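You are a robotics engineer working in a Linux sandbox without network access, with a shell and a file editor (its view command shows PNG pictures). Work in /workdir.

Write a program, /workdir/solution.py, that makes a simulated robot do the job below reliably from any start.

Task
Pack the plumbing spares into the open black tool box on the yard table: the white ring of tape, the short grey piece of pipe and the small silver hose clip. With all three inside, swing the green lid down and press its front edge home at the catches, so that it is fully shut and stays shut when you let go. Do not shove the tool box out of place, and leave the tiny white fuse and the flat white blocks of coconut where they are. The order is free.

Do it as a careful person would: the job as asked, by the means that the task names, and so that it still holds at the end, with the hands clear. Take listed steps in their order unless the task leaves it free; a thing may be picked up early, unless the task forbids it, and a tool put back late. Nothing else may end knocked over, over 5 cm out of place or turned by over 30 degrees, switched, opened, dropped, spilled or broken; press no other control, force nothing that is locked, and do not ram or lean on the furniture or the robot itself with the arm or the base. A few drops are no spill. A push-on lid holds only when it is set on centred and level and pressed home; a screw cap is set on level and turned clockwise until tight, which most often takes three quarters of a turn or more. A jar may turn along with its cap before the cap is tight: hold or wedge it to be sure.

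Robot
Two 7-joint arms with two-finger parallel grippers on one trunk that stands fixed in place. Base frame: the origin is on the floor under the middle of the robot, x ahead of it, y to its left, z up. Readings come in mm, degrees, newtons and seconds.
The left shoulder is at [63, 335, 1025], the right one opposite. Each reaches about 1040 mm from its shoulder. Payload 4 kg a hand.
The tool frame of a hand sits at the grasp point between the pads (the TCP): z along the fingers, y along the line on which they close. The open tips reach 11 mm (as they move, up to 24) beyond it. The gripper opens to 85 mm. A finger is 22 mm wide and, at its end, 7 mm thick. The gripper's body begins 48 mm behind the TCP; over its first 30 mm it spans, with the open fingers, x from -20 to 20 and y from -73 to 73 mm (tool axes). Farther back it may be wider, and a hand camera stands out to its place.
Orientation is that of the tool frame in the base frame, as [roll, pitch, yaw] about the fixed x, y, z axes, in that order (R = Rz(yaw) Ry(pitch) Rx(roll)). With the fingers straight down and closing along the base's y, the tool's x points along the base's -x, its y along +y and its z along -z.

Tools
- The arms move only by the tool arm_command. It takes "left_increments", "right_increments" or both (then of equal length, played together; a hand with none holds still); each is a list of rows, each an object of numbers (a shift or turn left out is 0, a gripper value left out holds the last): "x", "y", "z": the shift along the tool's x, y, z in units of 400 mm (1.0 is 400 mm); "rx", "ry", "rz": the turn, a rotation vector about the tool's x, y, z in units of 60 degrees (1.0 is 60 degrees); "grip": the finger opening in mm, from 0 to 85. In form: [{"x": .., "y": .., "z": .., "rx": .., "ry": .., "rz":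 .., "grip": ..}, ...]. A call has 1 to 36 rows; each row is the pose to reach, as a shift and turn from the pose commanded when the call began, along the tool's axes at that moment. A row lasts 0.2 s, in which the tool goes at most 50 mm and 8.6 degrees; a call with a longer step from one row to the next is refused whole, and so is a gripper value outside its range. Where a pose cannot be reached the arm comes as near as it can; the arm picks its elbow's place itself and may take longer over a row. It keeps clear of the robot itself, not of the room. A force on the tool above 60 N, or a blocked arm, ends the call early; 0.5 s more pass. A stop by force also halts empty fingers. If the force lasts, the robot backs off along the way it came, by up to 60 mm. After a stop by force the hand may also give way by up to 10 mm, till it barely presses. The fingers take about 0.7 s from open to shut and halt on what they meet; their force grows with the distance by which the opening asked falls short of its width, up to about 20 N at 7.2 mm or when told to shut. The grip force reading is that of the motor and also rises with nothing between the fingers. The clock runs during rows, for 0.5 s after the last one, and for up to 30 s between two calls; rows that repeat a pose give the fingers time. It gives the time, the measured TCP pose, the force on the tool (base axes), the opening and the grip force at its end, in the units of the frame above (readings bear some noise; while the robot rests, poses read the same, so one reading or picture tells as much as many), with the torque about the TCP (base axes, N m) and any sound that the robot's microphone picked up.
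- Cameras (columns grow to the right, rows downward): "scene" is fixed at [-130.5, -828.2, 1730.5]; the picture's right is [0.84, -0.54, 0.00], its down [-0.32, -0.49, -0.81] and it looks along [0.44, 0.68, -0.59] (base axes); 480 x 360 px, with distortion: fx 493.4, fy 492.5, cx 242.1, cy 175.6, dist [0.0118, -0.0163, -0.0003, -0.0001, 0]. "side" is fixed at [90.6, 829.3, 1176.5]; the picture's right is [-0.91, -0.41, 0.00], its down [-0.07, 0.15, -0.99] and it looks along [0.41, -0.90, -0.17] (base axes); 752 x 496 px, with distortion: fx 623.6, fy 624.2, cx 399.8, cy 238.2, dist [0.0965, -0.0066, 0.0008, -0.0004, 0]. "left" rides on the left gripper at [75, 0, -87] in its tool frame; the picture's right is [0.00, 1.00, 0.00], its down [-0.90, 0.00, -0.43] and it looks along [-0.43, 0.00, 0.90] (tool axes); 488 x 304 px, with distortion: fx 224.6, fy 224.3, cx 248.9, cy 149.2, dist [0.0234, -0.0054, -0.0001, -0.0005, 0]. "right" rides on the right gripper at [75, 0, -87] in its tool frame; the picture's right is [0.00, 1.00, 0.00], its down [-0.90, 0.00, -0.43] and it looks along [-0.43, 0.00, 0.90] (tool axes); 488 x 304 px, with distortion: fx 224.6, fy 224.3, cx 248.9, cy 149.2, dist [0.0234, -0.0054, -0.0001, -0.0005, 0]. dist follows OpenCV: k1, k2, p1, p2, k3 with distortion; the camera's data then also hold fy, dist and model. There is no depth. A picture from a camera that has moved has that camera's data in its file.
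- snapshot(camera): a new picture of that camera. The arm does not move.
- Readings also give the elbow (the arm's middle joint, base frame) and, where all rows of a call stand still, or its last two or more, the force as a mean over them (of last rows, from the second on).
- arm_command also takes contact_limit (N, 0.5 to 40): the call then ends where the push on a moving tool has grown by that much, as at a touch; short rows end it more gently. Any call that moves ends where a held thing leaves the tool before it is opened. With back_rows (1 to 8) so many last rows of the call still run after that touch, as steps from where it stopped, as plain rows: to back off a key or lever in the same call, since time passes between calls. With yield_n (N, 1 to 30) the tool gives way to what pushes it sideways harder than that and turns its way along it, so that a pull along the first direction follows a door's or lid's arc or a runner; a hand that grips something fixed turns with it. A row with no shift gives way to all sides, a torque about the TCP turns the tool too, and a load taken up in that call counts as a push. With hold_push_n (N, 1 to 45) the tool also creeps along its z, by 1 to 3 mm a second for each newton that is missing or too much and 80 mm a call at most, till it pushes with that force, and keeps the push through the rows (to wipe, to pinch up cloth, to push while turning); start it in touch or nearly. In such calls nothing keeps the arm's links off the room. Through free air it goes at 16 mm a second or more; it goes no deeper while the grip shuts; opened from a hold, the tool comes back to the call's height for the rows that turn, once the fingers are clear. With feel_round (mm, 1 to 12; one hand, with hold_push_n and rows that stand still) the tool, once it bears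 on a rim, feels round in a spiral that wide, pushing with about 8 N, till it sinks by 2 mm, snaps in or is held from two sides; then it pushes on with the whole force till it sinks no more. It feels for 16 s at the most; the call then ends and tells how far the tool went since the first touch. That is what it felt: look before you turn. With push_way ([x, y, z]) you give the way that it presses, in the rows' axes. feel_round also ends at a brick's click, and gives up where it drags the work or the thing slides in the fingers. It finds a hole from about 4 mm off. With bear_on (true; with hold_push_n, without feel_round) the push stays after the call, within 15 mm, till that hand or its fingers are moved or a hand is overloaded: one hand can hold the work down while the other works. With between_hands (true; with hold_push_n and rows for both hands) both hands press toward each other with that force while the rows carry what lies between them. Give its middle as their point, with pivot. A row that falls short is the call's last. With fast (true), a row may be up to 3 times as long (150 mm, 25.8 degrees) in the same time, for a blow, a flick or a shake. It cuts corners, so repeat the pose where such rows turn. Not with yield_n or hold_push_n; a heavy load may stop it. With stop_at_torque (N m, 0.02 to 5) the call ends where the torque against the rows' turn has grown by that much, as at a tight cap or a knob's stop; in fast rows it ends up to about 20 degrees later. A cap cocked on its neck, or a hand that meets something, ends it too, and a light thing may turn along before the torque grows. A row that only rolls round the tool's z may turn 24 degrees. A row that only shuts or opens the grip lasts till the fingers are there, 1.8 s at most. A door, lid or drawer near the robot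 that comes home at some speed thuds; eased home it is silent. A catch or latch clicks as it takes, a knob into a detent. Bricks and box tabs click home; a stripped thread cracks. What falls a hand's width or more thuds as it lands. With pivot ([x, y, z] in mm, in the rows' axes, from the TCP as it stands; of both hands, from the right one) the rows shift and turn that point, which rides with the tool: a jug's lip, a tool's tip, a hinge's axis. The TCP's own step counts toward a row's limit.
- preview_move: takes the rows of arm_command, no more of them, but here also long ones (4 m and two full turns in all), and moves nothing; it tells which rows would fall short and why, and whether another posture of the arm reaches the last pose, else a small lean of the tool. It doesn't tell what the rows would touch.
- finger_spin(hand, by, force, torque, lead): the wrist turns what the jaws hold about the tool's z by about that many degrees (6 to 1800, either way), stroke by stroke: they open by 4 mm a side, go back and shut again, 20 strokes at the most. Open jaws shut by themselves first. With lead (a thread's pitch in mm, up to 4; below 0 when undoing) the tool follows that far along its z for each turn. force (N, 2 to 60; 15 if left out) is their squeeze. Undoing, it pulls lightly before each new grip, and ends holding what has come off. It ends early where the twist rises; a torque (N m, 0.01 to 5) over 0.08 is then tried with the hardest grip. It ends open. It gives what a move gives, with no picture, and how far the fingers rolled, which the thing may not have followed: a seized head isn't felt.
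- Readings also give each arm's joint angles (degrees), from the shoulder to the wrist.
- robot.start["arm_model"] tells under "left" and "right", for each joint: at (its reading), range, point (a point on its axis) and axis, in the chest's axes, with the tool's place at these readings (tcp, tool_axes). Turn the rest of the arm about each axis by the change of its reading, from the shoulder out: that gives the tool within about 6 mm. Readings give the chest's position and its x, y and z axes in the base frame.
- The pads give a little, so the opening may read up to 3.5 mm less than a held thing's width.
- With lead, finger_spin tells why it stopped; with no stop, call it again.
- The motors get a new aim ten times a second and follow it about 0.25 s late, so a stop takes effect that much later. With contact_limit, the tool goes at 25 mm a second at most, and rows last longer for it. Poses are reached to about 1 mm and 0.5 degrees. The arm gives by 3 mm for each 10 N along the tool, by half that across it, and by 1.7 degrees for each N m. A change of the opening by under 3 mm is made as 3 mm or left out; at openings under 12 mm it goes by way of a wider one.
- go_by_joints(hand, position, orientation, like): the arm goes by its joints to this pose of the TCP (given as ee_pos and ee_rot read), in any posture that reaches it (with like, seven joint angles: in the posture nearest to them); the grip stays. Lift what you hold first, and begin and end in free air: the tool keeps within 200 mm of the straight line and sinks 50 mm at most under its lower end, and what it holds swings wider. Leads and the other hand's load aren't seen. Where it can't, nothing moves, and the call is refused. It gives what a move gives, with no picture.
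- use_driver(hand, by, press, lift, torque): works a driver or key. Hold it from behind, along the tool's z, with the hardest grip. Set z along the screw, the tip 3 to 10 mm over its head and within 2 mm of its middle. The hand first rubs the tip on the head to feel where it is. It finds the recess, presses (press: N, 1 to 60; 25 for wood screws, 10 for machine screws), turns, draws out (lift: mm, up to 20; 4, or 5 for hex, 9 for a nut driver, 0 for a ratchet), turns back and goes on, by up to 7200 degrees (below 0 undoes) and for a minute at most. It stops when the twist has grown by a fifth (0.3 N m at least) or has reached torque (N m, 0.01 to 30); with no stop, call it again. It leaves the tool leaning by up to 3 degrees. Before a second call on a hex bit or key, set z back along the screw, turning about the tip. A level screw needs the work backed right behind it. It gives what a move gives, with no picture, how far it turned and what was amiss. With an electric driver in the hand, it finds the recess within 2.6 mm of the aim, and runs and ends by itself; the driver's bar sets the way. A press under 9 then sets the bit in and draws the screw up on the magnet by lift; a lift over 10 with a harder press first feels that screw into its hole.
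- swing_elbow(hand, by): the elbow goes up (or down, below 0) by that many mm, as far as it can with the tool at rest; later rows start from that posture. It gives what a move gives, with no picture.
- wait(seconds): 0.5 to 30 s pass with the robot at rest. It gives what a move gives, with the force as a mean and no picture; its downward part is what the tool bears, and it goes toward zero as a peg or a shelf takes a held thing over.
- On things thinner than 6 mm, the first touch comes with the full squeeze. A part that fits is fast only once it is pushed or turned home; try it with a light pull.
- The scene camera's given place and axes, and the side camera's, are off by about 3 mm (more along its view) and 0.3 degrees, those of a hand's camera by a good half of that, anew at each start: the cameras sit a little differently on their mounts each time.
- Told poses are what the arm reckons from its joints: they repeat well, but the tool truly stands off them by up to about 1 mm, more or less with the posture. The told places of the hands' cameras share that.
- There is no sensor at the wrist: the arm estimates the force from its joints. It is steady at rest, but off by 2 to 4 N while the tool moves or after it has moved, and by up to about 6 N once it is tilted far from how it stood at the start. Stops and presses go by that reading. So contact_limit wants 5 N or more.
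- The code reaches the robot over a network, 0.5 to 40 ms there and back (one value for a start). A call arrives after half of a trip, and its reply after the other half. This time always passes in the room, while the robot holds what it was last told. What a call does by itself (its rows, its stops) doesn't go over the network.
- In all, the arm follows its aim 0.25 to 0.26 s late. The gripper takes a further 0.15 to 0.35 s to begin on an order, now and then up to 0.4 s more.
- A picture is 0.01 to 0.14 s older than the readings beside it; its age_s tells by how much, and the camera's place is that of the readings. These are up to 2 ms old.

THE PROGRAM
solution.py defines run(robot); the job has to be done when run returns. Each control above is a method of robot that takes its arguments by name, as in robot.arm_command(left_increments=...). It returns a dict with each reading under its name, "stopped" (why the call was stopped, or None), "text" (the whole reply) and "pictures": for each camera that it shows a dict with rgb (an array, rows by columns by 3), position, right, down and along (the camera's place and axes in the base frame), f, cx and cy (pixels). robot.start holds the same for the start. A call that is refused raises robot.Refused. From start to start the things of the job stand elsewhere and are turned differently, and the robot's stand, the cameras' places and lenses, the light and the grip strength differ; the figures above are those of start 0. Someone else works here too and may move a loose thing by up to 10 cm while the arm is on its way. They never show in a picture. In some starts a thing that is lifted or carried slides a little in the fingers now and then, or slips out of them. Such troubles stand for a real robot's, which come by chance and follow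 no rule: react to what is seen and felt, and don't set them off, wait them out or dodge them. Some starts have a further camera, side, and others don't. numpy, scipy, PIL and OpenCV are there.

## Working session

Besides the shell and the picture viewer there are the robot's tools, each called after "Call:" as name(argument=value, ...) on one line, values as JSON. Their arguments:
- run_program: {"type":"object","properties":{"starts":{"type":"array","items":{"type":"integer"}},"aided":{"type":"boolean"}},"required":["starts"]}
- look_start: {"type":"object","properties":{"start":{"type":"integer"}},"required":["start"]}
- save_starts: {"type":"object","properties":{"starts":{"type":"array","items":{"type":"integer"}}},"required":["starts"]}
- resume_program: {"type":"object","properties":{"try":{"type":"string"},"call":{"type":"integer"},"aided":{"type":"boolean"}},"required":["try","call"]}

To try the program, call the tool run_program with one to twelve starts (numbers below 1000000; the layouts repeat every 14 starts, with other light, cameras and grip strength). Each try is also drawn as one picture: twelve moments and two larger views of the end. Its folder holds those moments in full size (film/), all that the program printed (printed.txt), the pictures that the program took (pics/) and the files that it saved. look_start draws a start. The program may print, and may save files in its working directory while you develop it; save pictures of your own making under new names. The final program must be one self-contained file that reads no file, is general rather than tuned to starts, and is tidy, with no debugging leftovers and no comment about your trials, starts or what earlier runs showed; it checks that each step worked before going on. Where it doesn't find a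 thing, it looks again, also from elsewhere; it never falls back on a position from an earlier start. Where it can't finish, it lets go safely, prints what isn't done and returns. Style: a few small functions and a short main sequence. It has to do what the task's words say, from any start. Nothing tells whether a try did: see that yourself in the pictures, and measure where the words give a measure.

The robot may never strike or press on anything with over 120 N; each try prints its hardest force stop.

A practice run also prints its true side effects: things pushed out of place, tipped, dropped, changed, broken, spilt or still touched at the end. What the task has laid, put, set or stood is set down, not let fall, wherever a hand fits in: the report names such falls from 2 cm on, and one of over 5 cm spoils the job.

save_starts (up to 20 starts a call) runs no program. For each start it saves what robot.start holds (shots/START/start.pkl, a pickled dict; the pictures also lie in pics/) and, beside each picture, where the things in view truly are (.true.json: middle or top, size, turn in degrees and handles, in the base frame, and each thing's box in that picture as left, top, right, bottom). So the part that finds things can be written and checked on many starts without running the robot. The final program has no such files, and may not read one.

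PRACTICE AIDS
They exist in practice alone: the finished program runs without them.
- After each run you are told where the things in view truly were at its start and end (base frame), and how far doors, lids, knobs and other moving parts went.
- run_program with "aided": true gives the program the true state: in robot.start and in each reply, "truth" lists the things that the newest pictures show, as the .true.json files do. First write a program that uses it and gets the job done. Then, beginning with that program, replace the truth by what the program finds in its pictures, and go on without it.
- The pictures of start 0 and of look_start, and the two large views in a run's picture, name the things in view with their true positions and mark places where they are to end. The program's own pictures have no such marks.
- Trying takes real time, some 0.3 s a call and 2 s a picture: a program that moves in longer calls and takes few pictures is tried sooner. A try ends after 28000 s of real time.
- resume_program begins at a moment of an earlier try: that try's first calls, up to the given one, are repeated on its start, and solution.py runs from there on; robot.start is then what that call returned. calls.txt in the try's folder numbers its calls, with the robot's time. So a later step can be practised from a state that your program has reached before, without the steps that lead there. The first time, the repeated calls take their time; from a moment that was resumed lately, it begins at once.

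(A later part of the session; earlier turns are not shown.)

```bash
cd /workdir; cat src/1_*.py src/2_*.py
```

```text
"""Pack the tape, the pipe and the hose clip into the tool box, then shut its lid.

The right arm does the work. The box is found by fitting its shape to the pictures, the
spares by matching their outlines on the table. Every move is planned against a model of
the arm and of what was seen. Units: mm, degrees, newtons; poses are 4 x 4 matrices.
"""
from collections import namedtuple

import cv2
import numpy as np
from scipy.spatial import KDTree
from scipy.spatial.transform import Rotation

X, Y, Z = np.eye(3)
RNG = np.random.default_rng(0)


class Trouble(Exception):
    """A step did not work."""


# ---------------------------------------------------------------- geometry

def vector(*parts):
    return np.stack(np.broadcast_arrays(*parts), -1).astype(float)


def unit(v):
    return v / np.linalg.norm(v, axis=-1, keepdims=True)


def pose(axes, place):
    axes, place = np.asarray(axes), np.asarray(place)
    out = np.zeros(np.broadcast_shapes(axes.shape[:-2], place.shape[:-1]) + (4, 4))
    out[..., :3, :3], out[..., :3, 3], out[..., 3, 3] = axes, place, 1
    return out


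def shift(x, y, z):
    return pose(np.eye(3), vector(x, y, z))


def turn(axis, degrees):
    angle = np.radians(degrees)[..., None, None]
    cross = np.cross(np.eye(3), axis)
    return pose(np.eye(3) + np.sin(angle) * cross + (1 - np.cos(angle)) * (cross @ cross), np.zeros(3))


def carried(frame, points):
    """Points given in a frame, in the axes that the frame itself is given in."""
    return points @ np.swapaxes(frame[..., :3, :3], -1, -2) + frame[..., None, :3, 3]


def block(frame, low, high):
    low, high = np.array(low, float), np.array(high, float)
    return np.linalg.inv(frame @ shift(*(low + high) / 2)).astype(np.float32), np.float32((high - low) / 2)


def distance(blocks, points):
    """Signed distance from each point to the nearest block."""
    flat = np.float32(points.reshape(-1, 3).T)
    nearest = np.full(flat.shape[1], 1e4, np.float32)
    for inverse, half in blocks:
        out = np.abs(inverse[:3, :3] @ flat + inverse[:3, 3:]) - half[:, None]
        inside = np.minimum(out.max(0), 0)
        nearest = np.minimum(nearest, np.sqrt((np.maximum(out, 0) ** 2).sum(0)) + inside)
    return nearest.reshape(points.shape[:-1])


def evolve(cost, samples, spread, rounds, size=160, keep=12):
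    """Improve the best samples by random changes. The cost may correct its samples in place."""
    costs = cost(samples)
    for step in range(rounds):
        best = np.argsort(costs)[:keep]
        young = samples[RNG.choice(best, size)]
        young += RNG.normal(size=young.shape) * spread * RNG.random((size, 1)) * (1 - step / rounds / 1.5)
        costs = np.r_[costs[best], cost(young)]
        samples = np.r_[samples[best], young]
    return samples[np.argmin(costs)], costs.min()


# ---------------------------------------------------------------- the box and the arm

Kind = namedtuple("Kind", "name radius bore height")
TAPE = Kind("tape", 24, 12, 12)
PIPE = Kind("pipe", 14, 10.5, 30)
CLIP = Kind("hose clip", 10.5, 9.5, 9)
SPARES = TAPE, PIPE, CLIP

# The box's frame lies in the middle of its hinge: x toward the catches, z up.
BOX_HEIGHT, BOX_FRONT, BOX_END, BOX_FLOOR = 124, 206, 200, -120
LID_DEPTH, CATCH = 55, 112
LID_OPEN, LID_DOWN = 105, 2  # the lid's angle as it stands open, and as it rests on the catches
BOX_PARTS = [((1, -200, -124), (14, 200, -1)), ((198, -200, -124), (211, 200, -1)),
             ((6, -200, -124), (206, -190, -1)), ((6, 190, -124), (206, 200, -1)),
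             ((6, -200, -124), (206, 200, BOX_FLOOR)), ((206, -140, -30), (217, 140, -1))]
LID_PARTS = [((4, -201, 47), (208, 201, 56)), ((4, -201, 0), (12, 201, 56)), ((200, -201, 0), (208, 201, 56)),
             ((4, -201, 0), (208, -193, 56)), ((4, 193, 0), (208, 201, 56)),
             ((96, -82, 56), (116, 82, 86)), ((206, -135, -14), (216, 135, 26))]
NO_GO = [((-80, -460, 0), (170, 460, 745)), ((10, -380, 0), (110, -280, 1070)),
         ((-80, -40, 0), (30, 40, 2000)), ((-200, -150, 1560), (200, 150, 2000)),
         ((-200, 330, 0), (1200, 900, 2000)), ((-2000, -2000, 0), (2000, -420, 850))]


def lid_frame(box, angle):
    return box @ turn(Y, -np.asarray(angle, float))


def box_blocks(box, *lid_angles):
    lids = [block(lid_frame(box, angle), *part) for angle in lid_angles for part in LID_PARTS]
    return [block(box, *part) for part in BOX_PARTS] + lids


def table_height(box):
    return box[2, 3] - BOX_HEIGHT


def room_blocks(box):
    """What is kept clear of: the robot, all below the table's top, all that is left of the box, and the wall.

    The wall is taken to begin right behind the farthest point of the open box."""
    rim = carried(box, vector([0, 0, 212, 212], [-200, 200] * 2, 0))
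    lid = carried(lid_frame(box, LID_OPEN), vector(208, [-200, 200], LID_DEPTH - 1))
    wall = max(rim[:, 0].max() + 12, lid[:, 0].max())
    left = carried(box, vector(106, [-200, 200], 0))[:, 1].max() + 40
    parts = NO_GO + [((-2000, -2000, 0), (2000, 2000, table_height(box))),
                     ((wall, -2000, 0), (2000, 2000, 3000)), ((440, max(left, 280), 0), (1200, 900, 1050))]
    return [block(np.eye(4), *part) for part in parts]


def tip_reach(opening):
    """How far the fingertips stand beyond the TCP."""
    return 11 + 57 * (np.sqrt(1 - (0.643 - (85 - opening) / 114) ** 2) - 0.766)


def hand_spheres(opening):
    """Rows of x, y, z (tool axes), radius and the gap that each sphere should keep."""
    half, tip = opening / 2, tip_reach(opening)
    side = [(x, half + 3.5, tip - back, 3.5, 5) for x in (-7.5, 7.5) for back in (3.5, 14, 25)]
    side += [(x, half + 10, tip - 42, 11, 7) for x in (-6, 6)]
    side += [(0, 22 + 0.35 * opening, -46, 17, 9), (0, 44 + 0.14 * opening, -66, 19, 10),
             (0, 20, -72, 22, 10), (0, 28, -92, 24, 12), (62, 26, -155, 22, 14)]
    middle = [(0, 0, -112, 40, 14), (0, 0, -150, 41, 14), (0, 0, -185, 40, 16), (0, 0, -220, 39, 18),
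              (0, 0, -260, 40, 18), (-42, 0, -105, 20, 12), (80, 0, -97, 19, 12), (62, 0, -155, 22, 14)]
    return np.r_[side, np.multiply(side, (1, -1, 1, 1, 1)), middle]


class Arm:
    """Kinematics of one arm, for many postures at once."""

    # Spheres round the links: two joints, how far between them, offset along the second's axis, radius.
    LINKS = np.array([(1, 3, 0.4, 0, 50), (1, 3, 0.6, 0, 50), (1, 3, 0.8, 0, 52), (1, 3, 1, 25, 52),
                      (1, 3, 1, -25, 52), (3, 5, 1, 18, 45), (3, 5, 1, -18, 45)]
                     + [(3, 5, share, 0, 48) for share in np.linspace(0.1, 0.9, 9)])

    def __init__(self, start, side):
        model = start["arm_model"][side]
        chest = pose(np.transpose(start["chest axes"]), start["chest position"])
        self.zero = np.array(model["at"])
        self.low, self.high = np.transpose(model["range"])
        self.high[1] = min(self.high[1], 100)  # keeps the elbow up, over the furniture
        self.points = carried(chest, np.array(model["point"]))
        self.axes = unit(np.array(model["axis"]) @ chest[:3, :3].T)
        self.tool = chest @ pose(np.transpose(model["tool_axes"]), model["tcp"])

    def forward(self, joints):
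        """The tool's pose, and a point on and the direction of each joint's axis."""
        frame, points, axes = np.eye(4), [], []
        for i, (point, axis) in enumerate(zip(self.points, self.axes)):
            link = turn(axis, joints[..., i] - self.zero[i])
            link[..., :3, 3] = point - link[..., :3, :3] @ point
            frame = frame @ link
            points.append(frame[..., :3, :3] @ point + frame[..., :3, 3])
            axes.append(frame[..., :3, :3] @ axis)
        return frame @ self.tool, np.stack(points, -2), np.stack(axes, -2)

    def solve(self, joints, goal, steps):
        """Move toward the goal by the least joint motion, as the robot does."""
        for _ in range(steps):
            tool, points, axes = self.forward(joints)
            twist = np.cross(tool[..., :3, :3], goal[..., :3, :3], axis=-2).sum(-1) / 2
            error = np.concatenate([(goal - tool)[..., :3, 3] / 400, twist], -1)
            jac = np.concatenate([np.cross(axes, (tool[..., None, :3, 3] - points) / 400), axes], -1)
            gram = np.swapaxes(jac, -1, -2) @ jac + 1e-4 * np.eye(6)
            step = np.degrees(jac @ np.linalg.solve(gram, error[..., None]))[..., 0]
            step /= np.maximum(1, np.abs(step).max(-1, keepdims=True) / 30)
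            joints = np.clip(joints + step, self.low, self.high)
        return joints

    def follow(self, joints, poses, steps):
        """The postures along rows of poses, beginning near the given ones."""
        track = [self.solve(joints, poses[:, 0], steps)]
        for i in range(1, poses.shape[1]):
            track.append(self.solve(track[-1], poses[:, i], 2))
        return np.stack(track, 1)

    def gaps(self, joints, blocks, hand):
        """The tool's poses, and the gap round each sphere as a share of the gap it should keep."""
        tool, points, axes = self.forward(joints)
        first, second = self.LINKS[:, :2].T.astype(int)
        along, aside = self.LINKS[:, 2:3], self.LINKS[:, 3:4]
        links = points[..., first, :] * (1 - along) + points[..., second, :] * along + axes[..., second, :] * aside
        centres = np.concatenate([carried(tool, hand[:, :3]), links], -2)
        radii, wanted = np.r_[hand[:, 3], self.LINKS[:, 4]], np.r_[hand[:, 4], np.full(len(along), 22)]
        return tool, (distance(blocks, centres) - radii) / wanted
```

```bash
cd /workdir; cat src/3_*.py src/4_*.py
```

```text
# ---------------------------------------------------------------- planning

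Stroke = namedtuple("Stroke", "poses joints cost")
SEED_JOINTS = np.array([(-50, 0, -110, 30, -150, -100, -160), (90, 70, 110, 120, 150, 100, 160)])
FINGERS_DOWN = turn(Y, 180.0)
CAMERA = vector(75, 0, -87)  # in the tool's axes
TIP_GAP = 1.0  # between the fingertips and the table, in a grasp
FORK = 76  # the opening with which the fingers straddle the lid
SWING_ANGLES = np.r_[[LID_OPEN] * 3, np.linspace(LID_OPEN, 3, 18), 3, 3]


def crowding(gaps):
    """A cost that rises as the gaps close, and steeply once they are gone."""
    per_pose = (np.maximum(1 - gaps, 0) ** 2 + 20 * np.maximum(-gaps, 0)).sum(-1)
    return per_pose.max(-1) + per_pose.mean(-1)


def plan_stroke(arm, now, shape, bounds, blocks, hand, entry=-1):
    """Choose a row of tool poses, and postures for it, that are in reach and clear of the blocks.

    shape(*values) gives the poses and a cost of its own for values within the bounds.
    The row is entered at the pose `entry`; postures near `now` are preferred there."""
    low, high = np.transpose(bounds).astype(float)
    count = len(low)

    def judge(samples, steps, part=slice(None)):
        samples[:, :count] = np.clip(samples[:, :count], low, high)
        poses, liking = shape(*samples[:, :count].T[..., None])
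        poses = poses[:, part]
        joints = arm.follow(samples[:, count:], poses, steps)
        samples[:, count:] = joints[:, 0]
        tool, gaps = arm.gaps(joints, blocks, hand)
        miss = np.abs((tool - poses)[..., :3, :] * (100, 100, 100, 1)).max((1, 2, 3))
        slack = np.minimum(joints - arm.low, arm.high - joints).min(1)
        jerk = np.abs(np.diff(joints, axis=1, prepend=joints[:, :1])).max((1, 2))
        cost = (crowding(gaps) + np.ravel(liking) + np.maximum(miss - 1, 0) + (np.maximum(jerk - 14, 0) / 6) ** 2
                + (np.maximum(1 - slack / 14, 0) ** 2).sum(-1) * 4 + np.abs(joints[:, entry] - now).sum(-1) / 350)
        return cost, poses, joints, (gaps.min((1, 2)) > -0.1) & (miss < 3) & (slack.min(-1) > 2)

    best = Stroke(None, None, np.inf)
    for attempt in range(10):
        samples = np.c_[RNG.uniform(low, high, (1500, count)), RNG.uniform(*SEED_JOINTS, (1500, 7))]
        samples[::4, count:] = now
        samples = samples[np.argsort(judge(samples, 16, slice(1))[0])[:300]]
        spread = np.r_[(high - low) / 8, np.full(7, 10)]
        sample, _ = evolve(lambda s: judge(s, 5)[0], samples, spread, 10 + 2 * attempt)
        cost, poses, joints, works = judge(sample[None], 3)
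        if works[0] and cost[0] < best.cost:
            best = Stroke(poses[0], joints[0], cost[0])
        if best.cost < 1.2 + 0.5 * attempt:
            break
    if best.poses is None:
        raise Trouble("the hand does not fit or reach there")
    return best


def plan_transit(arm, start, goal, blocks, hand, risk):
    """Postures to pass on the way between two postures; risk(poses) weighs where the tool goes."""
    blend = np.linspace(0, 1, 9)[1:, None]

    def judge(samples):
        vias = samples.reshape(len(samples), -1, 7)
        vias[:] = np.clip(vias, arm.low + 5, arm.high - 5)
        nodes = np.concatenate([np.tile(start, (len(vias), 1, 1)), vias, np.tile(goal, (len(vias), 1, 1))], 1)
        legs = np.diff(nodes, axis=1)
        tool, gaps = arm.gaps((nodes[:, :-1, None] + legs[:, :, None] * blend).reshape(len(vias), -1, 7), blocks, hand)
        strides = np.linalg.norm(np.diff(tool[..., :3, 3], axis=1), axis=-1)
        length = np.linalg.norm(legs, axis=-1).sum(-1) / 200 + strides.sum(-1) / 1000
        return crowding(gaps) + length + risk(tool) + np.maximum(strides.max(-1) - 40, 0) / 10, nodes, gaps

    line, ways = np.linspace(start, goal, 5)[1:-1], {}
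    for effort in (1, 2, 3, 4):
        size = 250 * effort
        bends = RNG.normal(size=(size, 1, 7)) * [[0.8], [1], [0.8]] + RNG.normal(size=(size, 3, 7)) * 0.4
        samples = (line + bends * np.linspace(0, 35, size)[:, None, None]).reshape(size, -1)
        best, _ = evolve(lambda s: judge(s)[0], samples, 9, 12 * effort, size=100)
        cost, nodes, gaps = judge(best[None])
        if np.all(gaps > np.minimum(0.25, gaps[:, -1:] - 0.05)):
            ways[cost[0]] = nodes[0, 1:]
        if ways and min(ways) < 2 + 1.5 * effort:
            break
    if not ways:
        raise Trouble("there is no clear way there")
    return ways[min(ways)]


def leaning(heading, tilt):
    """Fingers down and closing level, then leant so that they point toward the heading."""
    return turn(Z, heading) @ turn(Y, -tilt) @ FINGERS_DOWN


def lifted(frames, rise, lean, heading):
    """The frames raised by `rise`, along a line that leans back from the heading."""
    back = rise * np.tan(np.radians(lean))
    return shift(-back * np.cos(np.radians(heading)), -back * np.sin(np.radians(heading)), rise) @ frames


def on_tips(frames, opening, spot):
    """The frames placed with the fingertips' low edge over the spot, and down at its height."""
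    edge = np.clip(18 * frames[..., 2, 0], -7.5, 7.5)
    rise = np.abs(frames[..., 2, 0]) * (11 - np.abs(edge)) + np.abs(frames[..., 2, 1]) * (opening / 2 + 7)
    return shift(spot[..., 0], spot[..., 1], spot[..., 2] + rise) @ frames @ shift(edge, 0, -tip_reach(opening))


def shunning(shape, bounds, hand, clutter):
    """The shape with a further cost where the fingers, at its low end, come near the points of clutter."""
    tree, fingers = KDTree(clutter), hand[hand[:, 2] > -30]

    def careful(*values):
        poses, cost = shape(*values)
        gaps = tree.query(carried(poses[:, :3], fingers[:, :3]), distance_upper_bound=50)[0] - fingers[:, 3]
        return poses, cost + (np.maximum(1 - gaps / 9, 0) ** 2).sum(-1).max(-1, keepdims=True) * 4
    return careful, bounds


def screened(blocks, poses, target):
    """A cost for blocks that come near the line of sight from the hand's camera to the target."""
    line = target + (carried(poses, CAMERA[None]) - target) * np.linspace(0.15, 0.95, 17)[:, None]
    return 3 * np.maximum(1 - distance(blocks, line) / 18, 0).sum((1, 2))[:, None]


def look_shape(target, reach, blocks):
    """One pose from which the hand's camera looks down on the target, well clear of the fingers."""
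    sight = unit(vector(-0.22, 0, 1))

    def shape(heading, tilt, spin, away):
        backed_off = pose(np.eye(3), -CAMERA - away[..., None] * sight)
        poses = shift(*target) @ leaning(heading, tilt) @ turn(Z, spin) @ backed_off
        slant = 1 + poses[..., 2, :3] @ sight
        liking = 12 * slant + ((away - reach) / 40) ** 2 + ((spin - heading) / 25) ** 2
        return poses, liking + screened(blocks, poses, target)
    return shape, [(-90, 90), (-10, 55), (-120, 120), (reach - 60, reach + 150)]


def grasp_shape(spare, blocks):
    """From a grasp of the spare up to a hover over it. Unless it is round from above, the pads lie along it."""
    def shape(heading, tilt, lean, aside):
        spot = spare.spot + vector(aside * np.cos(np.radians(heading)), aside * np.sin(np.radians(heading)), TIP_GAP)
        grasp = on_tips(leaning(heading, tilt), 2 * spare.kind.radius, spot)
        poses = lifted(grasp, np.array([0, 12, 25, 45, 70, 95]), tilt + lean, heading)
        askew = np.radians(heading - spare.bearing) * (spare.lying or spare.kind is CLIP)
        liking = ((tilt / 14) ** 2 + (lean / 30) ** 2 + (aside / 2) ** 2
                  + 12 * np.sin(2 * askew) ** 2 + (1 + 9 * spare.lying) * np.sin(askew) ** 2)
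        return poses, liking + screened(blocks, poses[:, [2, -1]], spare.spot + 10 * Z)
    return shape, [(-180, 180), (-50, 50), (-15, 15), (-5, 5)]


def set_down_shape(box, kind, grasp, risk):
    """From the box's floor up to a hover over its rim, with the spare about as upright as in the grasp."""
    def shape(across, along, heading, tilt, spin, lean):
        axes = leaning(heading, tilt) @ turn(Z, spin)
        spot = carried(box, vector(across, along, BOX_FLOOR + TIP_GAP))
        poses = lifted(on_tips(axes, 2 * kind.radius, spot), np.linspace(0, 175, 8), tilt + lean, heading)
        tipped = np.degrees(np.arccos(np.clip(axes[..., 2, :3] @ grasp[2, :3], -1, 1)))
        way = np.linspace(grasp[:3, 3] + 100 * Z, poses[:, -1, :3, 3], 12, axis=1)
        return poses, (tipped / 28) ** 2 + (lean / 30) ** 2 + (along / 200) ** 2 + risk(way)[:, None]
    return shape, [(45, 165), (-160, 160), (-120, 120), (0, 50), (-200, 200), (-30, 10)]


def swing_shape(box):
    """The open fingers straddle the lid's right end, ride down with it and draw out from under its rim."""
    side = -np.sign(box[1, 1])
    lid = lid_frame(box, SWING_ANGLES)
    done = 1 - SWING_ANGLES / LID_OPEN
    coming, leaving = np.zeros((2, len(lid)))
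    coming[:3], leaving[-2:] = (90, 60, 30), (25, 60)
    body = hand_spheres(FORK)[hand_spheres(FORK)[:, 2] < -60]
    tips = vector([-11, 11] * 2, np.repeat([-1, 1], 2) * (FORK / 2 + 7), tip_reach(FORK))

    def shape(hold_open, hold_shut, slide_end, yaw_open, yaw_shut, pitch_open, pitch_shut, depth, flip):
        yaw, pitch = yaw_open + (yaw_shut - yaw_open) * done, pitch_open + (pitch_shut - pitch_open) * done
        forward = np.linalg.inv(lid[:, :3, :3]) @ box[:3, :3] @ (turn(Z, -yaw) @ turn(X, side * pitch))[..., :3, 1:2]
        forward = -side * forward[..., 0]
        across = unit(Z - forward * forward[..., 2:])
        closing = across * np.sign(flip + 1e-9)[..., None]
        axes = np.stack([np.cross(closing, forward), closing, forward], -1)
        sine, cosine = forward[..., 2], across[..., 2]
        bite = 17 + (depth - 17) * np.clip((SWING_ANGLES - 10) / 45, 0, 1) - 11 * np.abs(axes[..., 1, 0])
        bite /= np.maximum(-side * forward[..., 1], 0.3)
        ahead = bite + LID_DEPTH / 2 * np.abs(sine) - tip_reach(FORK) - coming
        outer = 5 / cosine + LID_DEPTH / 2 * cosine + (bite + LID_DEPTH * np.abs(sine)) * np.maximum(-sine, 0) / cosine
        hold = hold_open + (hold_shut - hold_open) * np.minimum((LID_OPEN - SWING_ANGLES) / (LID_OPEN - slide_end), 1)
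        middle = vector(hold, side * (BOX_END + leaving), LID_DEPTH / 2)
        local = pose(axes, middle + forward * ahead[..., None] + across * (outer - FORK / 2)[..., None])
        under_rim = box[2, 3] + 4 - carried(lid @ local, tips)[..., 2].min(-1)
        play = (FORK - outer - LID_DEPTH / 2 * cosine).min(-1)
        gaps = distance([block(np.eye(4), (0, -201, -10), (216, 201, 60))], carried(local, body[:, :3])) - body[:, 3]
        cost = (crowding(gaps / body[:, 4]) + np.maximum(7 - play, 0) ** 2 / 4
                + (np.maximum(np.abs(sine) - 0.35, 0).max(-1) / 0.06) ** 2)
        liking = ((178 - hold_shut) / 15 + ((178 - hold[:, 3:8].mean(-1, keepdims=True)) / 45) ** 2
                  + (yaw_shut / 35) ** 2 + ((34 - depth) / 8) ** 2)
        return shift(0, 0, np.maximum(under_rim, 0)) @ lid @ local, cost[:, None] + liking
    return shape, [(85, 178), (130, 178), (20, 90), (-25, 40), (-10, 55), (-15, 30), (10, 22), (22, 34), (-1, 1)]


def press_shape(box, along):
    """From the shut fingers' tips on the lid's front edge up to a hover over it."""
    spot = carried(box, vector(BOX_FRONT - 16, [along], LID_DEPTH + 4))[0]

    def shape(heading, tilt, spin):
        axes = leaning(heading, tilt) @ turn(Z, spin)
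        return lifted(on_tips(axes, 0, spot), np.array([0, 20, 45, 70]), 0, heading), (tilt / 35) ** 2
    return shape, [(-60, 120), (0, 65), (-200, 200)]


# ---------------------------------------------------------------- finding the box

def corners(low, high, taper=0):
    bits = np.array([(i & 1, i >> 1 & 1, i >> 2) for i in range(8)])
    return np.where(bits, high, low) + taper * (1 - bits[:, 2:]) * (1 - 2 * bits) * (1, 1, 0)


# Each edge of a six-sided solid: its two corners, and a further corner of each of its two faces.
EDGES = np.array([(i, i ^ a, i ^ b, i ^ c) for a, b, c in ((1, 2, 4), (2, 1, 4), (4, 1, 2))
                  for i in range(8) if not i & a])
BOX_SOLID = corners((4.5, -198.5, -124), (209, 198.5, -5), taper=6), np.repeat([0, 0, 10], 4)
LID_SOLID = corners((4.5, -197.5, 0), (207.5, 197.5, 54)), np.array([0, 0, 13, 13] * 2 + [9] * 4)


def project(picture, points):
    """The column and row of each point; -1000 for points out of the lens's field."""
    local = (points - picture["position"]) @ np.transpose([picture["right"], picture["down"], picture["along"]])
    flat = local[..., :2] / np.maximum(local[..., 2:], 1)
    spread = (flat ** 2).sum(-1, keepdims=True)
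    k1, k2 = picture["dist"][:2]
    bent = flat * (1 + k1 * spread + k2 * spread ** 2)
    pixels = bent * (picture["f"], picture["fy"]) + (picture["cx"], picture["cy"])
    return np.where((local[..., 2:] > 1) & (spread < 2), pixels, -1000)


def sample(image, pixels):
    """The image's values at the pixels; NaN outside it."""
    places = np.float32(pixels).reshape(-1, pixels.shape[-2], 2)
    values = [cv2.remap(image, part, None, cv2.INTER_LINEAR, borderValue=[np.nan] * 4)
              for part in np.array_split(places, len(places) // 30000 + 1)]
    return np.concatenate(values).reshape(pixels.shape[:-1] + image.shape[2:])


def shades(picture, blur):
    """How dark and how green each pixel is, on scales that exposure and colour cast only offset."""
    red, green, blue = cv2.split(cv2.GaussianBlur(np.float32(picture["rgb"]), (0, 0), blur) + 25)
    return cv2.merge([-np.log(red + green + blue), np.log(green / red)])


def outline_steps(picture, image, frames, solid, span):
    """The image's step from `span` pixels outside to as far inside, along a solid's outline in each frame."""
    points, rounding = solid
    first, second = points[EDGES[:, 0]], points[EDGES[:, 1]]
    eye = carried(np.linalg.inv(frames), np.array([picture["position"]]))
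    normal = unit(np.cross(first - eye, second - eye))
    side = np.sign(((points[EDGES[:, 2:]] - first[:, None]) * normal[:, :, None]).sum(-1)).mean(-1, keepdims=True)
    along = first[:, None] + (second - first)[:, None] * np.linspace(0.06, 0.94, 14)[:, None]
    inset = rounding[:, None] * (np.abs(normal).sum(-1, keepdims=True) - 1)
    reach = np.linalg.norm(along - eye[:, None], axis=-1, keepdims=True) * span / picture["f"]
    places = (along + (side * normal)[:, :, None] * (inset[:, :, None] + offset) for offset in (reach, -reach))
    inner, outer = (sample(image, project(picture, carried(frames[:, None], part))) for part in places)
    return np.nan_to_num(inner - outer), np.linalg.norm(second - first, axis=-1) / 400


def box_match(views, boxes, span, lid_angle):
    """How well the outlines of a dark box and its green lid show in the views, for each pose."""
    total = 0
    for picture, image in views:
        steps, lengths = outline_steps(picture, image, boxes, BOX_SOLID, span)
        total += np.tanh(np.maximum(steps[..., 0], 0) / 1.0).mean(-1) @ lengths
        steps, lengths = outline_steps(picture, image, lid_frame(boxes, lid_angle), LID_SOLID, span)
        total += np.tanh(np.maximum(steps, 0) / (1.2, 0.3)).mean(-2) @ (0.5, 1) @ lengths
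    return total / len(views)


def box_frames(values):
    """Frames of the box from rows of its middle's x and y, the hinge's height and its heading."""
    x, y, z, heading = np.transpose(values)
    return shift(x, y, z) @ turn(Z, heading) @ shift(-106, 0, 0)


def fit_box(pictures, samples, spans, height_known=False, lid_angle=LID_OPEN):
    """The best pose of the box near the samples, refined from coarse to fine, and how well it matches."""
    for span in spans:
        views = [(picture, shades(picture, span / 2)) for picture in pictures]
        best, cost = evolve(lambda s: -box_match(views, box_frames(s), span, lid_angle), samples,
                            np.array([2.5, 2.5, 0 if height_known else 1.5, 0.7]) * span, 16, size=40, keep=4)
        samples = best[None]
    return best, -cost


def search_box(pictures):
    """The pose of the box, looked for all over the table."""
    views = [(picture, shades(picture, 7)) for picture in pictures]
    samples = RNG.uniform((480, -200, 800, 0), (900, 320, 890, 360), (12, 500, 4))
    matches = np.concatenate([box_match(views, box_frames(part), 14, LID_OPEN) for part in samples])
    samples = samples.reshape(-1, 4)[np.argsort(-matches)[:120]]
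    quarters = samples[:, 3] // 90
    fits = [fit_box(pictures, samples[quarters == quarter], (12, 6, 3)) for quarter in np.unique(quarters)]
    return max(fits, key=lambda fit: fit[1])
```

```bash
cd /workdir; cat src/5_*.py src/6_*.py
```

```text
# ---------------------------------------------------------------- finding the spares

Spare = namedtuple("Spare", "kind spot bearing lying match")
View = namedtuple("View", "picture field")
WORK_AREA = (220, -330), (950, 420)
SURE = {TAPE: (0.5, 0.75), PIPE: (0.62, 0.52), CLIP: (0.4,)}  # the least match of one that stands, and of one that lies
# How much brighter and bluer a spare is than the ground round it, least and most: on wood, and in the box.
TONES = {TAPE: [[(0.28, 0.12), (2, 1)], [(0.45, -0.1), (2, 1)]],
         PIPE: [[(-0.6, 0.15), (0.22, 0.4)], [(-0.5, 0.03), (0.75, 0.2)]],
         CLIP: [[(-0.55, 0), (0.03, 0.15)], [(-0.4, -0.03), (0.2, 0.06)]]}


def camera_tool(picture):
    """The pose of the tool that a hand's camera rides on."""
    axes = np.transpose([-np.array(picture["down"]), picture["right"], picture["along"]])
    return pose(axes, picture["position"]) @ turn(Y, 25.4) @ shift(*-CAMERA)


def hand_view(picture, opening):
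    """A hand's picture with, for each pixel: the cosine and sine of twice its edge's angle (faded
    where edges are faint), its brightness and its blueness. The fingers are blanked out."""
    red, green, blue = cv2.split(np.log(cv2.GaussianBlur(np.float32(picture["rgb"]), (0, 0), 0.8) + 20))
    tones = cv2.merge([(red + green + blue) / 3, blue - red])
    dx, dy = cv2.Sobel(tones, -1, 1, 0, scale=0.1), cv2.Sobel(tones, -1, 0, 1, scale=0.1)
    tensor = cv2.merge([(dy * dy - dx * dx).sum(-1), (-2 * dx * dy).sum(-1), (dx * dx + dy * dy).sum(-1)])
    tensor = cv2.GaussianBlur(tensor, (0, 0), 0.5)
    field = np.dstack([tensor[..., :2] / (tensor[..., 2:] + 0.018 ** 2), tones])
    tips = carried(camera_tool(picture), vector(11, [-opening / 2, opening / 2], tip_reach(opening)))
    (left, top), (right, _) = project(picture, tips).astype(int)
    field[top - 3:, :left + 3] = field[top - 3:, right - 3:] = field[top + 70:] = np.nan
    return View(picture, field)


def edge_agreement(view, pixels):
    """For each piece of a line of pixels: its run, its length in view, and how well it follows an edge."""
    step = np.diff(pixels, axis=-2)
    run = step @ (1, 1j) + 1e-6
    edges = sample(view.field, pixels[..., 1:, :] - step / 2)[..., :2] @ (1, 1j)
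    return run, np.minimum(np.abs(run), 30) * np.isfinite(edges), np.nan_to_num(edges * run.conj() / run).real


def tube_pixels(picture, kind, lying, spots, bearings):
    """The mouth's rim and the outline, in the picture, of a spare that rests on each of the spots."""
    rise = kind.radius if lying else kind.height / 2
    frames = shift(*(spots + rise * Z).T) @ turn(Z, bearings) @ turn(Y, 90.0 * lying)
    eye = carried(np.linalg.inv(frames), np.array([picture["position"]]))[:, 0]
    facing = frames @ turn(Z, np.degrees(np.arctan2(eye[:, 1], eye[:, 0])))
    facing[:, :3, 2] *= np.sign(eye[:, 2:])
    angles = np.radians(np.r_[np.linspace(-90, 270, 17), 270, 270, np.linspace(270, 450, 7), 90, 90, 90])
    heights = np.r_[[3] * 17, 1, -1, [-3] * 7, -1, 1, 3] * kind.height / 6
    circle = vector(np.cos(angles), np.sin(angles), 0)
    return [project(picture, carried(facing, (circle * radius + heights[:, None] * Z)[part]))
            for radius, part in ((kind.bore, slice(17)), (kind.radius, slice(8, None)))]


def spare_match(view, kind, lying, spots, bearings, boxed):
    """How well a spare on each of the spots shows, 1 at best: by its edges all round, and by its tone."""
    mouth, outline = tube_pixels(view.picture, kind, lying, spots, bearings)
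    (_, mouth_seen, mouth_fit), (run, seen, fit) = edge_agreement(view, mouth), edge_agreement(view, outline)
    length = seen.sum(-1) + 1e-6
    edges = ((fit * seen).sum(-1) + (mouth_fit * mouth_seen).sum(-1) * 0.7) / (length + mouth_seen.sum(-1) * 0.7 + 4)
    uneven = (fit - ((fit * seen).sum(-1) / length)[:, None]) * seen
    lopsided = np.max([np.abs((uneven * (run / np.abs(run)) ** k).sum(-1)) for k in (1, 2)], 0) / length
    middle = outline.mean(-2, keepdims=True)
    core, inner, outer = (sample(view.field, middle + (outline - middle) * scale)[..., 2:]
                          for scale in (0.35, 1 - 4 / kind.radius, 1 + 4.5 / kind.radius))
    tone = np.median(np.nan_to_num(inner - outer), axis=-2)
    low, high = np.moveaxis(np.array(TONES[kind])[np.int8(boxed)], 1, 0)
    ground = np.median(np.nan_to_num(outer[..., 0], nan=9), axis=-1)
    glare = np.maximum(np.nan_to_num(core[..., 0]).max(-1) - ground - high[:, 0] - 0.2, 0) * ~boxed
    in_view = np.minimum(length / np.abs(run).sum(-1) / 0.8, 1)
    return edges * in_view - 0.7 * lopsided - glare - np.abs(tone - np.clip(tone, low, high)) @ (1, 3)


def hidden(blocks, eye, points):
    """Whether a block stands between the eye and each point."""
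    found = np.zeros(len(points), bool)
    for inverse, half in blocks:
        origin = carried(inverse, eye[None])
        faces = (np.array([[-half], [half]]) - origin) / (carried(inverse, points) - origin + 1e-9)
        found |= np.maximum(faces.min(0).max(-1), 0) < np.minimum(faces.max(0).min(-1), 1)
    return found


def in_box(box, points):
    across, along, _ = np.moveaxis((points - box[:3, 3]) @ box[:3, :3], -1, 0)
    return (across > 0) & (across < BOX_FRONT) & (np.abs(along) < BOX_END)


def resting(box, places):
    """The spots at these x and y, on the table or on the box's floor."""
    spots = vector(places[:, 0], places[:, 1], table_height(box))
    return spots + in_box(box, spots)[:, None] * (BOX_HEIGHT + BOX_FLOOR) * Z


def open_spots(picture, box, rise):
    """Spots all over the picture where a thing that high would be in plain view."""
    height, width = picture["rgb"].shape[:2]
    columns, rows = np.mgrid[20:width - 20:3, 12:0.7 * height:3].reshape(2, -1)
    rays = vector((columns - picture["cx"]) / picture["f"], (rows - picture["cy"]) / picture["fy"], 1)
    rays = rays @ [picture["right"], picture["down"], picture["along"]]
    rays, eye = rays[unit(rays)[:, 2] < -0.45], np.array(picture["position"])
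    spots = resting(box, eye + rays * (table_height(box) + rise - eye[2]) / rays[:, 2:])
    spots = spots[np.all((spots[:, :2] > WORK_AREA[0]) & (spots[:, :2] < WORK_AREA[1]), -1)]
    return spots[~hidden(box_blocks(box, LID_OPEN), eye, spots + rise * Z)]


def screw_bearing(view, spot):
    """The way in which the screw's housing stands out from a hose clip on the spot."""
    bearings = np.arange(0, 360, 4)
    outline = vector([12, 14, 16] + [17.5] * 4 + [16, 14, 12], [-5.5] * 4 + [-2, 2] + [5.5] * 4, 8.5)
    top = vector([[13.5], [15.5]], [-4, -2, 0, 2, 4], 8).reshape(-1, 3)
    outline, top = (project(view.picture, carried(shift(*spot) @ turn(Z, bearings), part)) for part in (outline, top))
    _, seen, fit = edge_agreement(view, outline)
    blueness = np.ma.masked_invalid(sample(view.field, top)[..., 3])
    unlike_ground = np.abs(blueness - np.ma.median(blueness)).filled(0).mean(-1)
    return bearings[np.argmax((fit * seen).sum(-1) / (seen.sum(-1) + 1) + 4 * unlike_ground)]


def fit_spare(view, box, kind, lying, spots):
    """The best match for a spare near any of the spots."""
    def cost(samples):
        places = resting(box, samples)
        return -spare_match(view, kind, lying, places, samples[:, 2], in_box(box, places))

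    bearings = range(0, 180, 20) if lying else [0]
    samples = np.concatenate([vector(spots[:, 0], spots[:, 1], bearing) for bearing in bearings])
    costs = np.concatenate([cost(part) for part in np.array_split(samples, len(samples) // 2000 + 1)])
    best, lowest = evolve(cost, samples[np.argsort(costs)[:40]], np.array([2.5, 2.5, 10 * lying]), 8, size=160, keep=30)
    spot = resting(box, best[None])[0]
    return Spare(kind, spot, screw_bearing(view, spot) if kind is CLIP else best[2], lying, -lowest)


def find_spares(view, box, mistakes):
    """The spares that show in the view, other than where there were two mistakes already.

    Each one found is blanked out in the view, lest a part of it pass for the next."""
    found = {}
    for kind in SPARES:
        spots = open_spots(view.picture, box, kind.height / 2)
        tried = np.reshape([mistake.spot for mistake in mistakes if mistake.kind is kind], (-1, 1, 3))
        spots = spots[(np.linalg.norm(spots - tried, axis=-1) < 15).sum(0) < 2]
        fits = [fit_spare(view, box, kind, lying, spots) for lying in range(len(SURE[kind])) if len(spots)]
        spare = max((fit for fit in fits if fit.match > SURE[kind][fit.lying]), key=lambda fit: fit.match, default=None)
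        if spare:
            outline = np.int32(tube_pixels(view.picture, kind, spare.lying, spare.spot[None], spare.bearing)[1].round())
            cv2.fillPoly(view.field, outline, [np.nan] * 4)
            cv2.polylines(view.field, outline, True, [np.nan] * 4, 3)
            found[kind] = spare
    return found


def seen_again(view, box, spare):
    """The spare as it shows in a new view, or None if it is not about where it was."""
    again = fit_spare(view, box, spare.kind, spare.lying, spare.spot + np.mgrid[-6:7:2, -6:7:2, :1].reshape(3, -1).T)
    return again if again.match > SURE[spare.kind][spare.lying] - 0.1 else None


def white_points(view, spot):
    """Points on the white things that lie round a spot on the table."""
    steps = np.arange(-72, 73, 4)
    tops = spot + vector(steps, steps[:, None], 16)
    tones = np.ma.masked_invalid(sample(view.field, project(view.picture, tops))[..., 2:])
    white = tops[np.all((tones - np.ma.median(tones, (0, 1))).filled(0) > (0.25, 0.1), -1)]
    return np.r_[white, white - 11 * Z]


def fall_risk(pictures, box, clear_spot):
    """A cost for ways along which a spare that slips might land neither in the box nor on bare wood.

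    Bare wood is what has the colour of the ground round the clear spot."""
    cells = vector(np.arange(0, 1000, 10), np.arange(-500, 500, 10)[:, None], clear_spot[2]).reshape(-1, 3)
    near, votes = np.linalg.norm(cells - clear_spot, axis=-1) < 110, 0
    for picture in pictures:
        colour = np.log(sample(cv2.blur(np.float32(picture["rgb"]), (3, 3)), project(picture, cells[None]))[0] + 5)
        colour[hidden(box_blocks(box, LID_OPEN), np.array(picture["position"]), cells) | (colour.max(-1) < 4)] = np.nan
        hue = np.ma.masked_invalid(np.diff(colour))
        votes += np.sign(1 - (((hue - np.ma.median(hue[near], 0)) / (0.06, 0.09)) ** 2).sum(-1)).filled(0)
    by_box = distance([block(box, (0, -BOX_END, -200), (BOX_FRONT, BOX_END, 0))], cells) < 60
    safe = np.float32((votes > 0) | (votes == 0) & by_box | in_box(box, cells)).reshape(100, 100)
    hazard = cv2.GaussianBlur(1 - cv2.morphologyEx(safe, cv2.MORPH_OPEN, np.ones((3, 3))), (0, 0), 5)

    def risk(places):
        below = np.nan_to_num(sample(hazard, (places - cells[0])[:, 1:, :2] / 10), nan=1)
        strides, falls = np.linalg.norm(np.diff(places, axis=1), axis=-1), np.abs(places[:, 1:, 2] - clear_spot[2])
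        return (strides * (0.05 + 0.7 * below + 2 * below ** 2) * (0.5 + falls / 200)).sum(-1) / 40
    return risk


def spare_points(spare):
    """Points on a spare's sides."""
    reach = spare.kind.radius + 5 * (spare.lying or spare.kind is CLIP)
    profile = vector([[reach], [reach / 2]], 0, np.arange(4, spare.kind.height + 2, 5)).reshape(-1, 3)
    return spare.spot + carried(turn(Z, np.arange(0, 360, 15)), profile).reshape(-1, 3)


# ---------------------------------------------------------------- moving

class Driver:
    """Moves the right arm and keeps its newest readings."""

    def __init__(self, robot):
        self.robot, self.reply, self.sounds, self.opening = robot, robot.start, "", 85
        self.arm = Arm(robot.start, "right")

    def call(self, name, **arguments):
        self.reply = getattr(self.robot, name)(**arguments)
        self.sounds += str(self.reply.get("heard", ""))
        return self.reply["stopped"]

    def picture(self, camera="right"):
        return self.robot.snapshot(camera=camera)["pictures"][camera]

    @property
    def tool(self):
        axes = Rotation.from_euler("xyz", self.reply["right_ee_rot"], degrees=True).as_matrix()
        return pose(axes, self.reply["right_ee_pos"])

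    @property
    def joints(self):
        return np.array(self.reply["right_joint angles"], float)

    @property
    def width(self):
        return self.reply["right_gripper_width"]

    @property
    def holding(self):
        return self.opening == 0 and self.width > 4

    def view(self):
        return hand_view(self.picture(), self.width)

    def grip(self, opening):
        if opening != self.opening:
            self.opening = opening
            self.call("arm_command", right_increments=[{"grip": float(opening)}])

    def glide(self, poses, stride=25, **options):
        """Move in straight lines through the poses. Returns why it stopped early, if it did."""
        rows, last = [], self.tool
        for goal in poses:
            twist = Rotation.from_matrix(last[:3, :3].T @ goal[:3, :3]).as_rotvec()
            count = int(max(np.linalg.norm((goal - last)[:3, 3]) / stride, np.degrees(np.linalg.norm(twist)) / 6)) + 1
            for share in np.arange(1, count + 1) / count:
                axes = last[:3, :3] @ Rotation.from_rotvec(twist * share).as_matrix()
                rows.append(pose(axes, (last + (goal - last) * share)[:3, 3]))
            last = goal
        for first in range(0, len(rows), 36):
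            steps = np.linalg.inv(self.tool) @ rows[first:first + 36]
            values = np.c_[steps[:, :3, 3] / 400, Rotation.from_matrix(steps[:, :3, :3]).as_rotvec(degrees=True) / 60]
            increments = [dict(zip(("x", "y", "z", "rx", "ry", "rz"), row)) for row in values.tolist()]
            stopped = self.call("arm_command", right_increments=increments, **options)
            if stopped:
                return stopped
        return None

    def rise_along(self, poses):
        """Back out through those of the poses that are higher than the tool."""
        for _ in range(3):
            self.glide(poses[poses[:, 2, 3] > self.tool[2, 3] + 3])

    def go_to_posture(self, joints):
        tool = self.arm.forward(joints)[0]
        angles = Rotation.from_matrix(tool[:3, :3]).as_euler("xyz", degrees=True)
        try:
            return self.call("go_by_joints", hand="right", position=tool[:3, 3].tolist(),
                             orientation=angles.tolist(), like=joints.tolist())
        except self.robot.Refused:
            return self.glide(self.arm.forward(np.linspace(self.joints, joints, 7)[1:])[0], stride=40)

    def plan(self, shape_and_bounds, blocks, hand, entry=-1):
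        return plan_stroke(self.arm, self.joints, *shape_and_bounds, blocks, hand, entry)

    def travel(self, goal, blocks, hand, risk=lambda poses: 0):
        """Go to a posture by a planned way round the blocks."""
        for node in plan_transit(self.arm, self.joints, goal, blocks, hand, risk):
            start = self.joints
            count = int(np.abs(node - start).max() / 45) + 1
            for share in np.arange(1, count + 1) / count:
                stopped = self.go_to_posture(start + (node - start) * share)
                if stopped:
                    raise Trouble(f"the arm was stopped on its way: {stopped}")

    def park_left_arm(self):
        self.call("go_by_joints", hand="left", position=[330, 480, 1230], orientation=[180, 0, 180],
                  like=self.reply["left_joint angles"])
```

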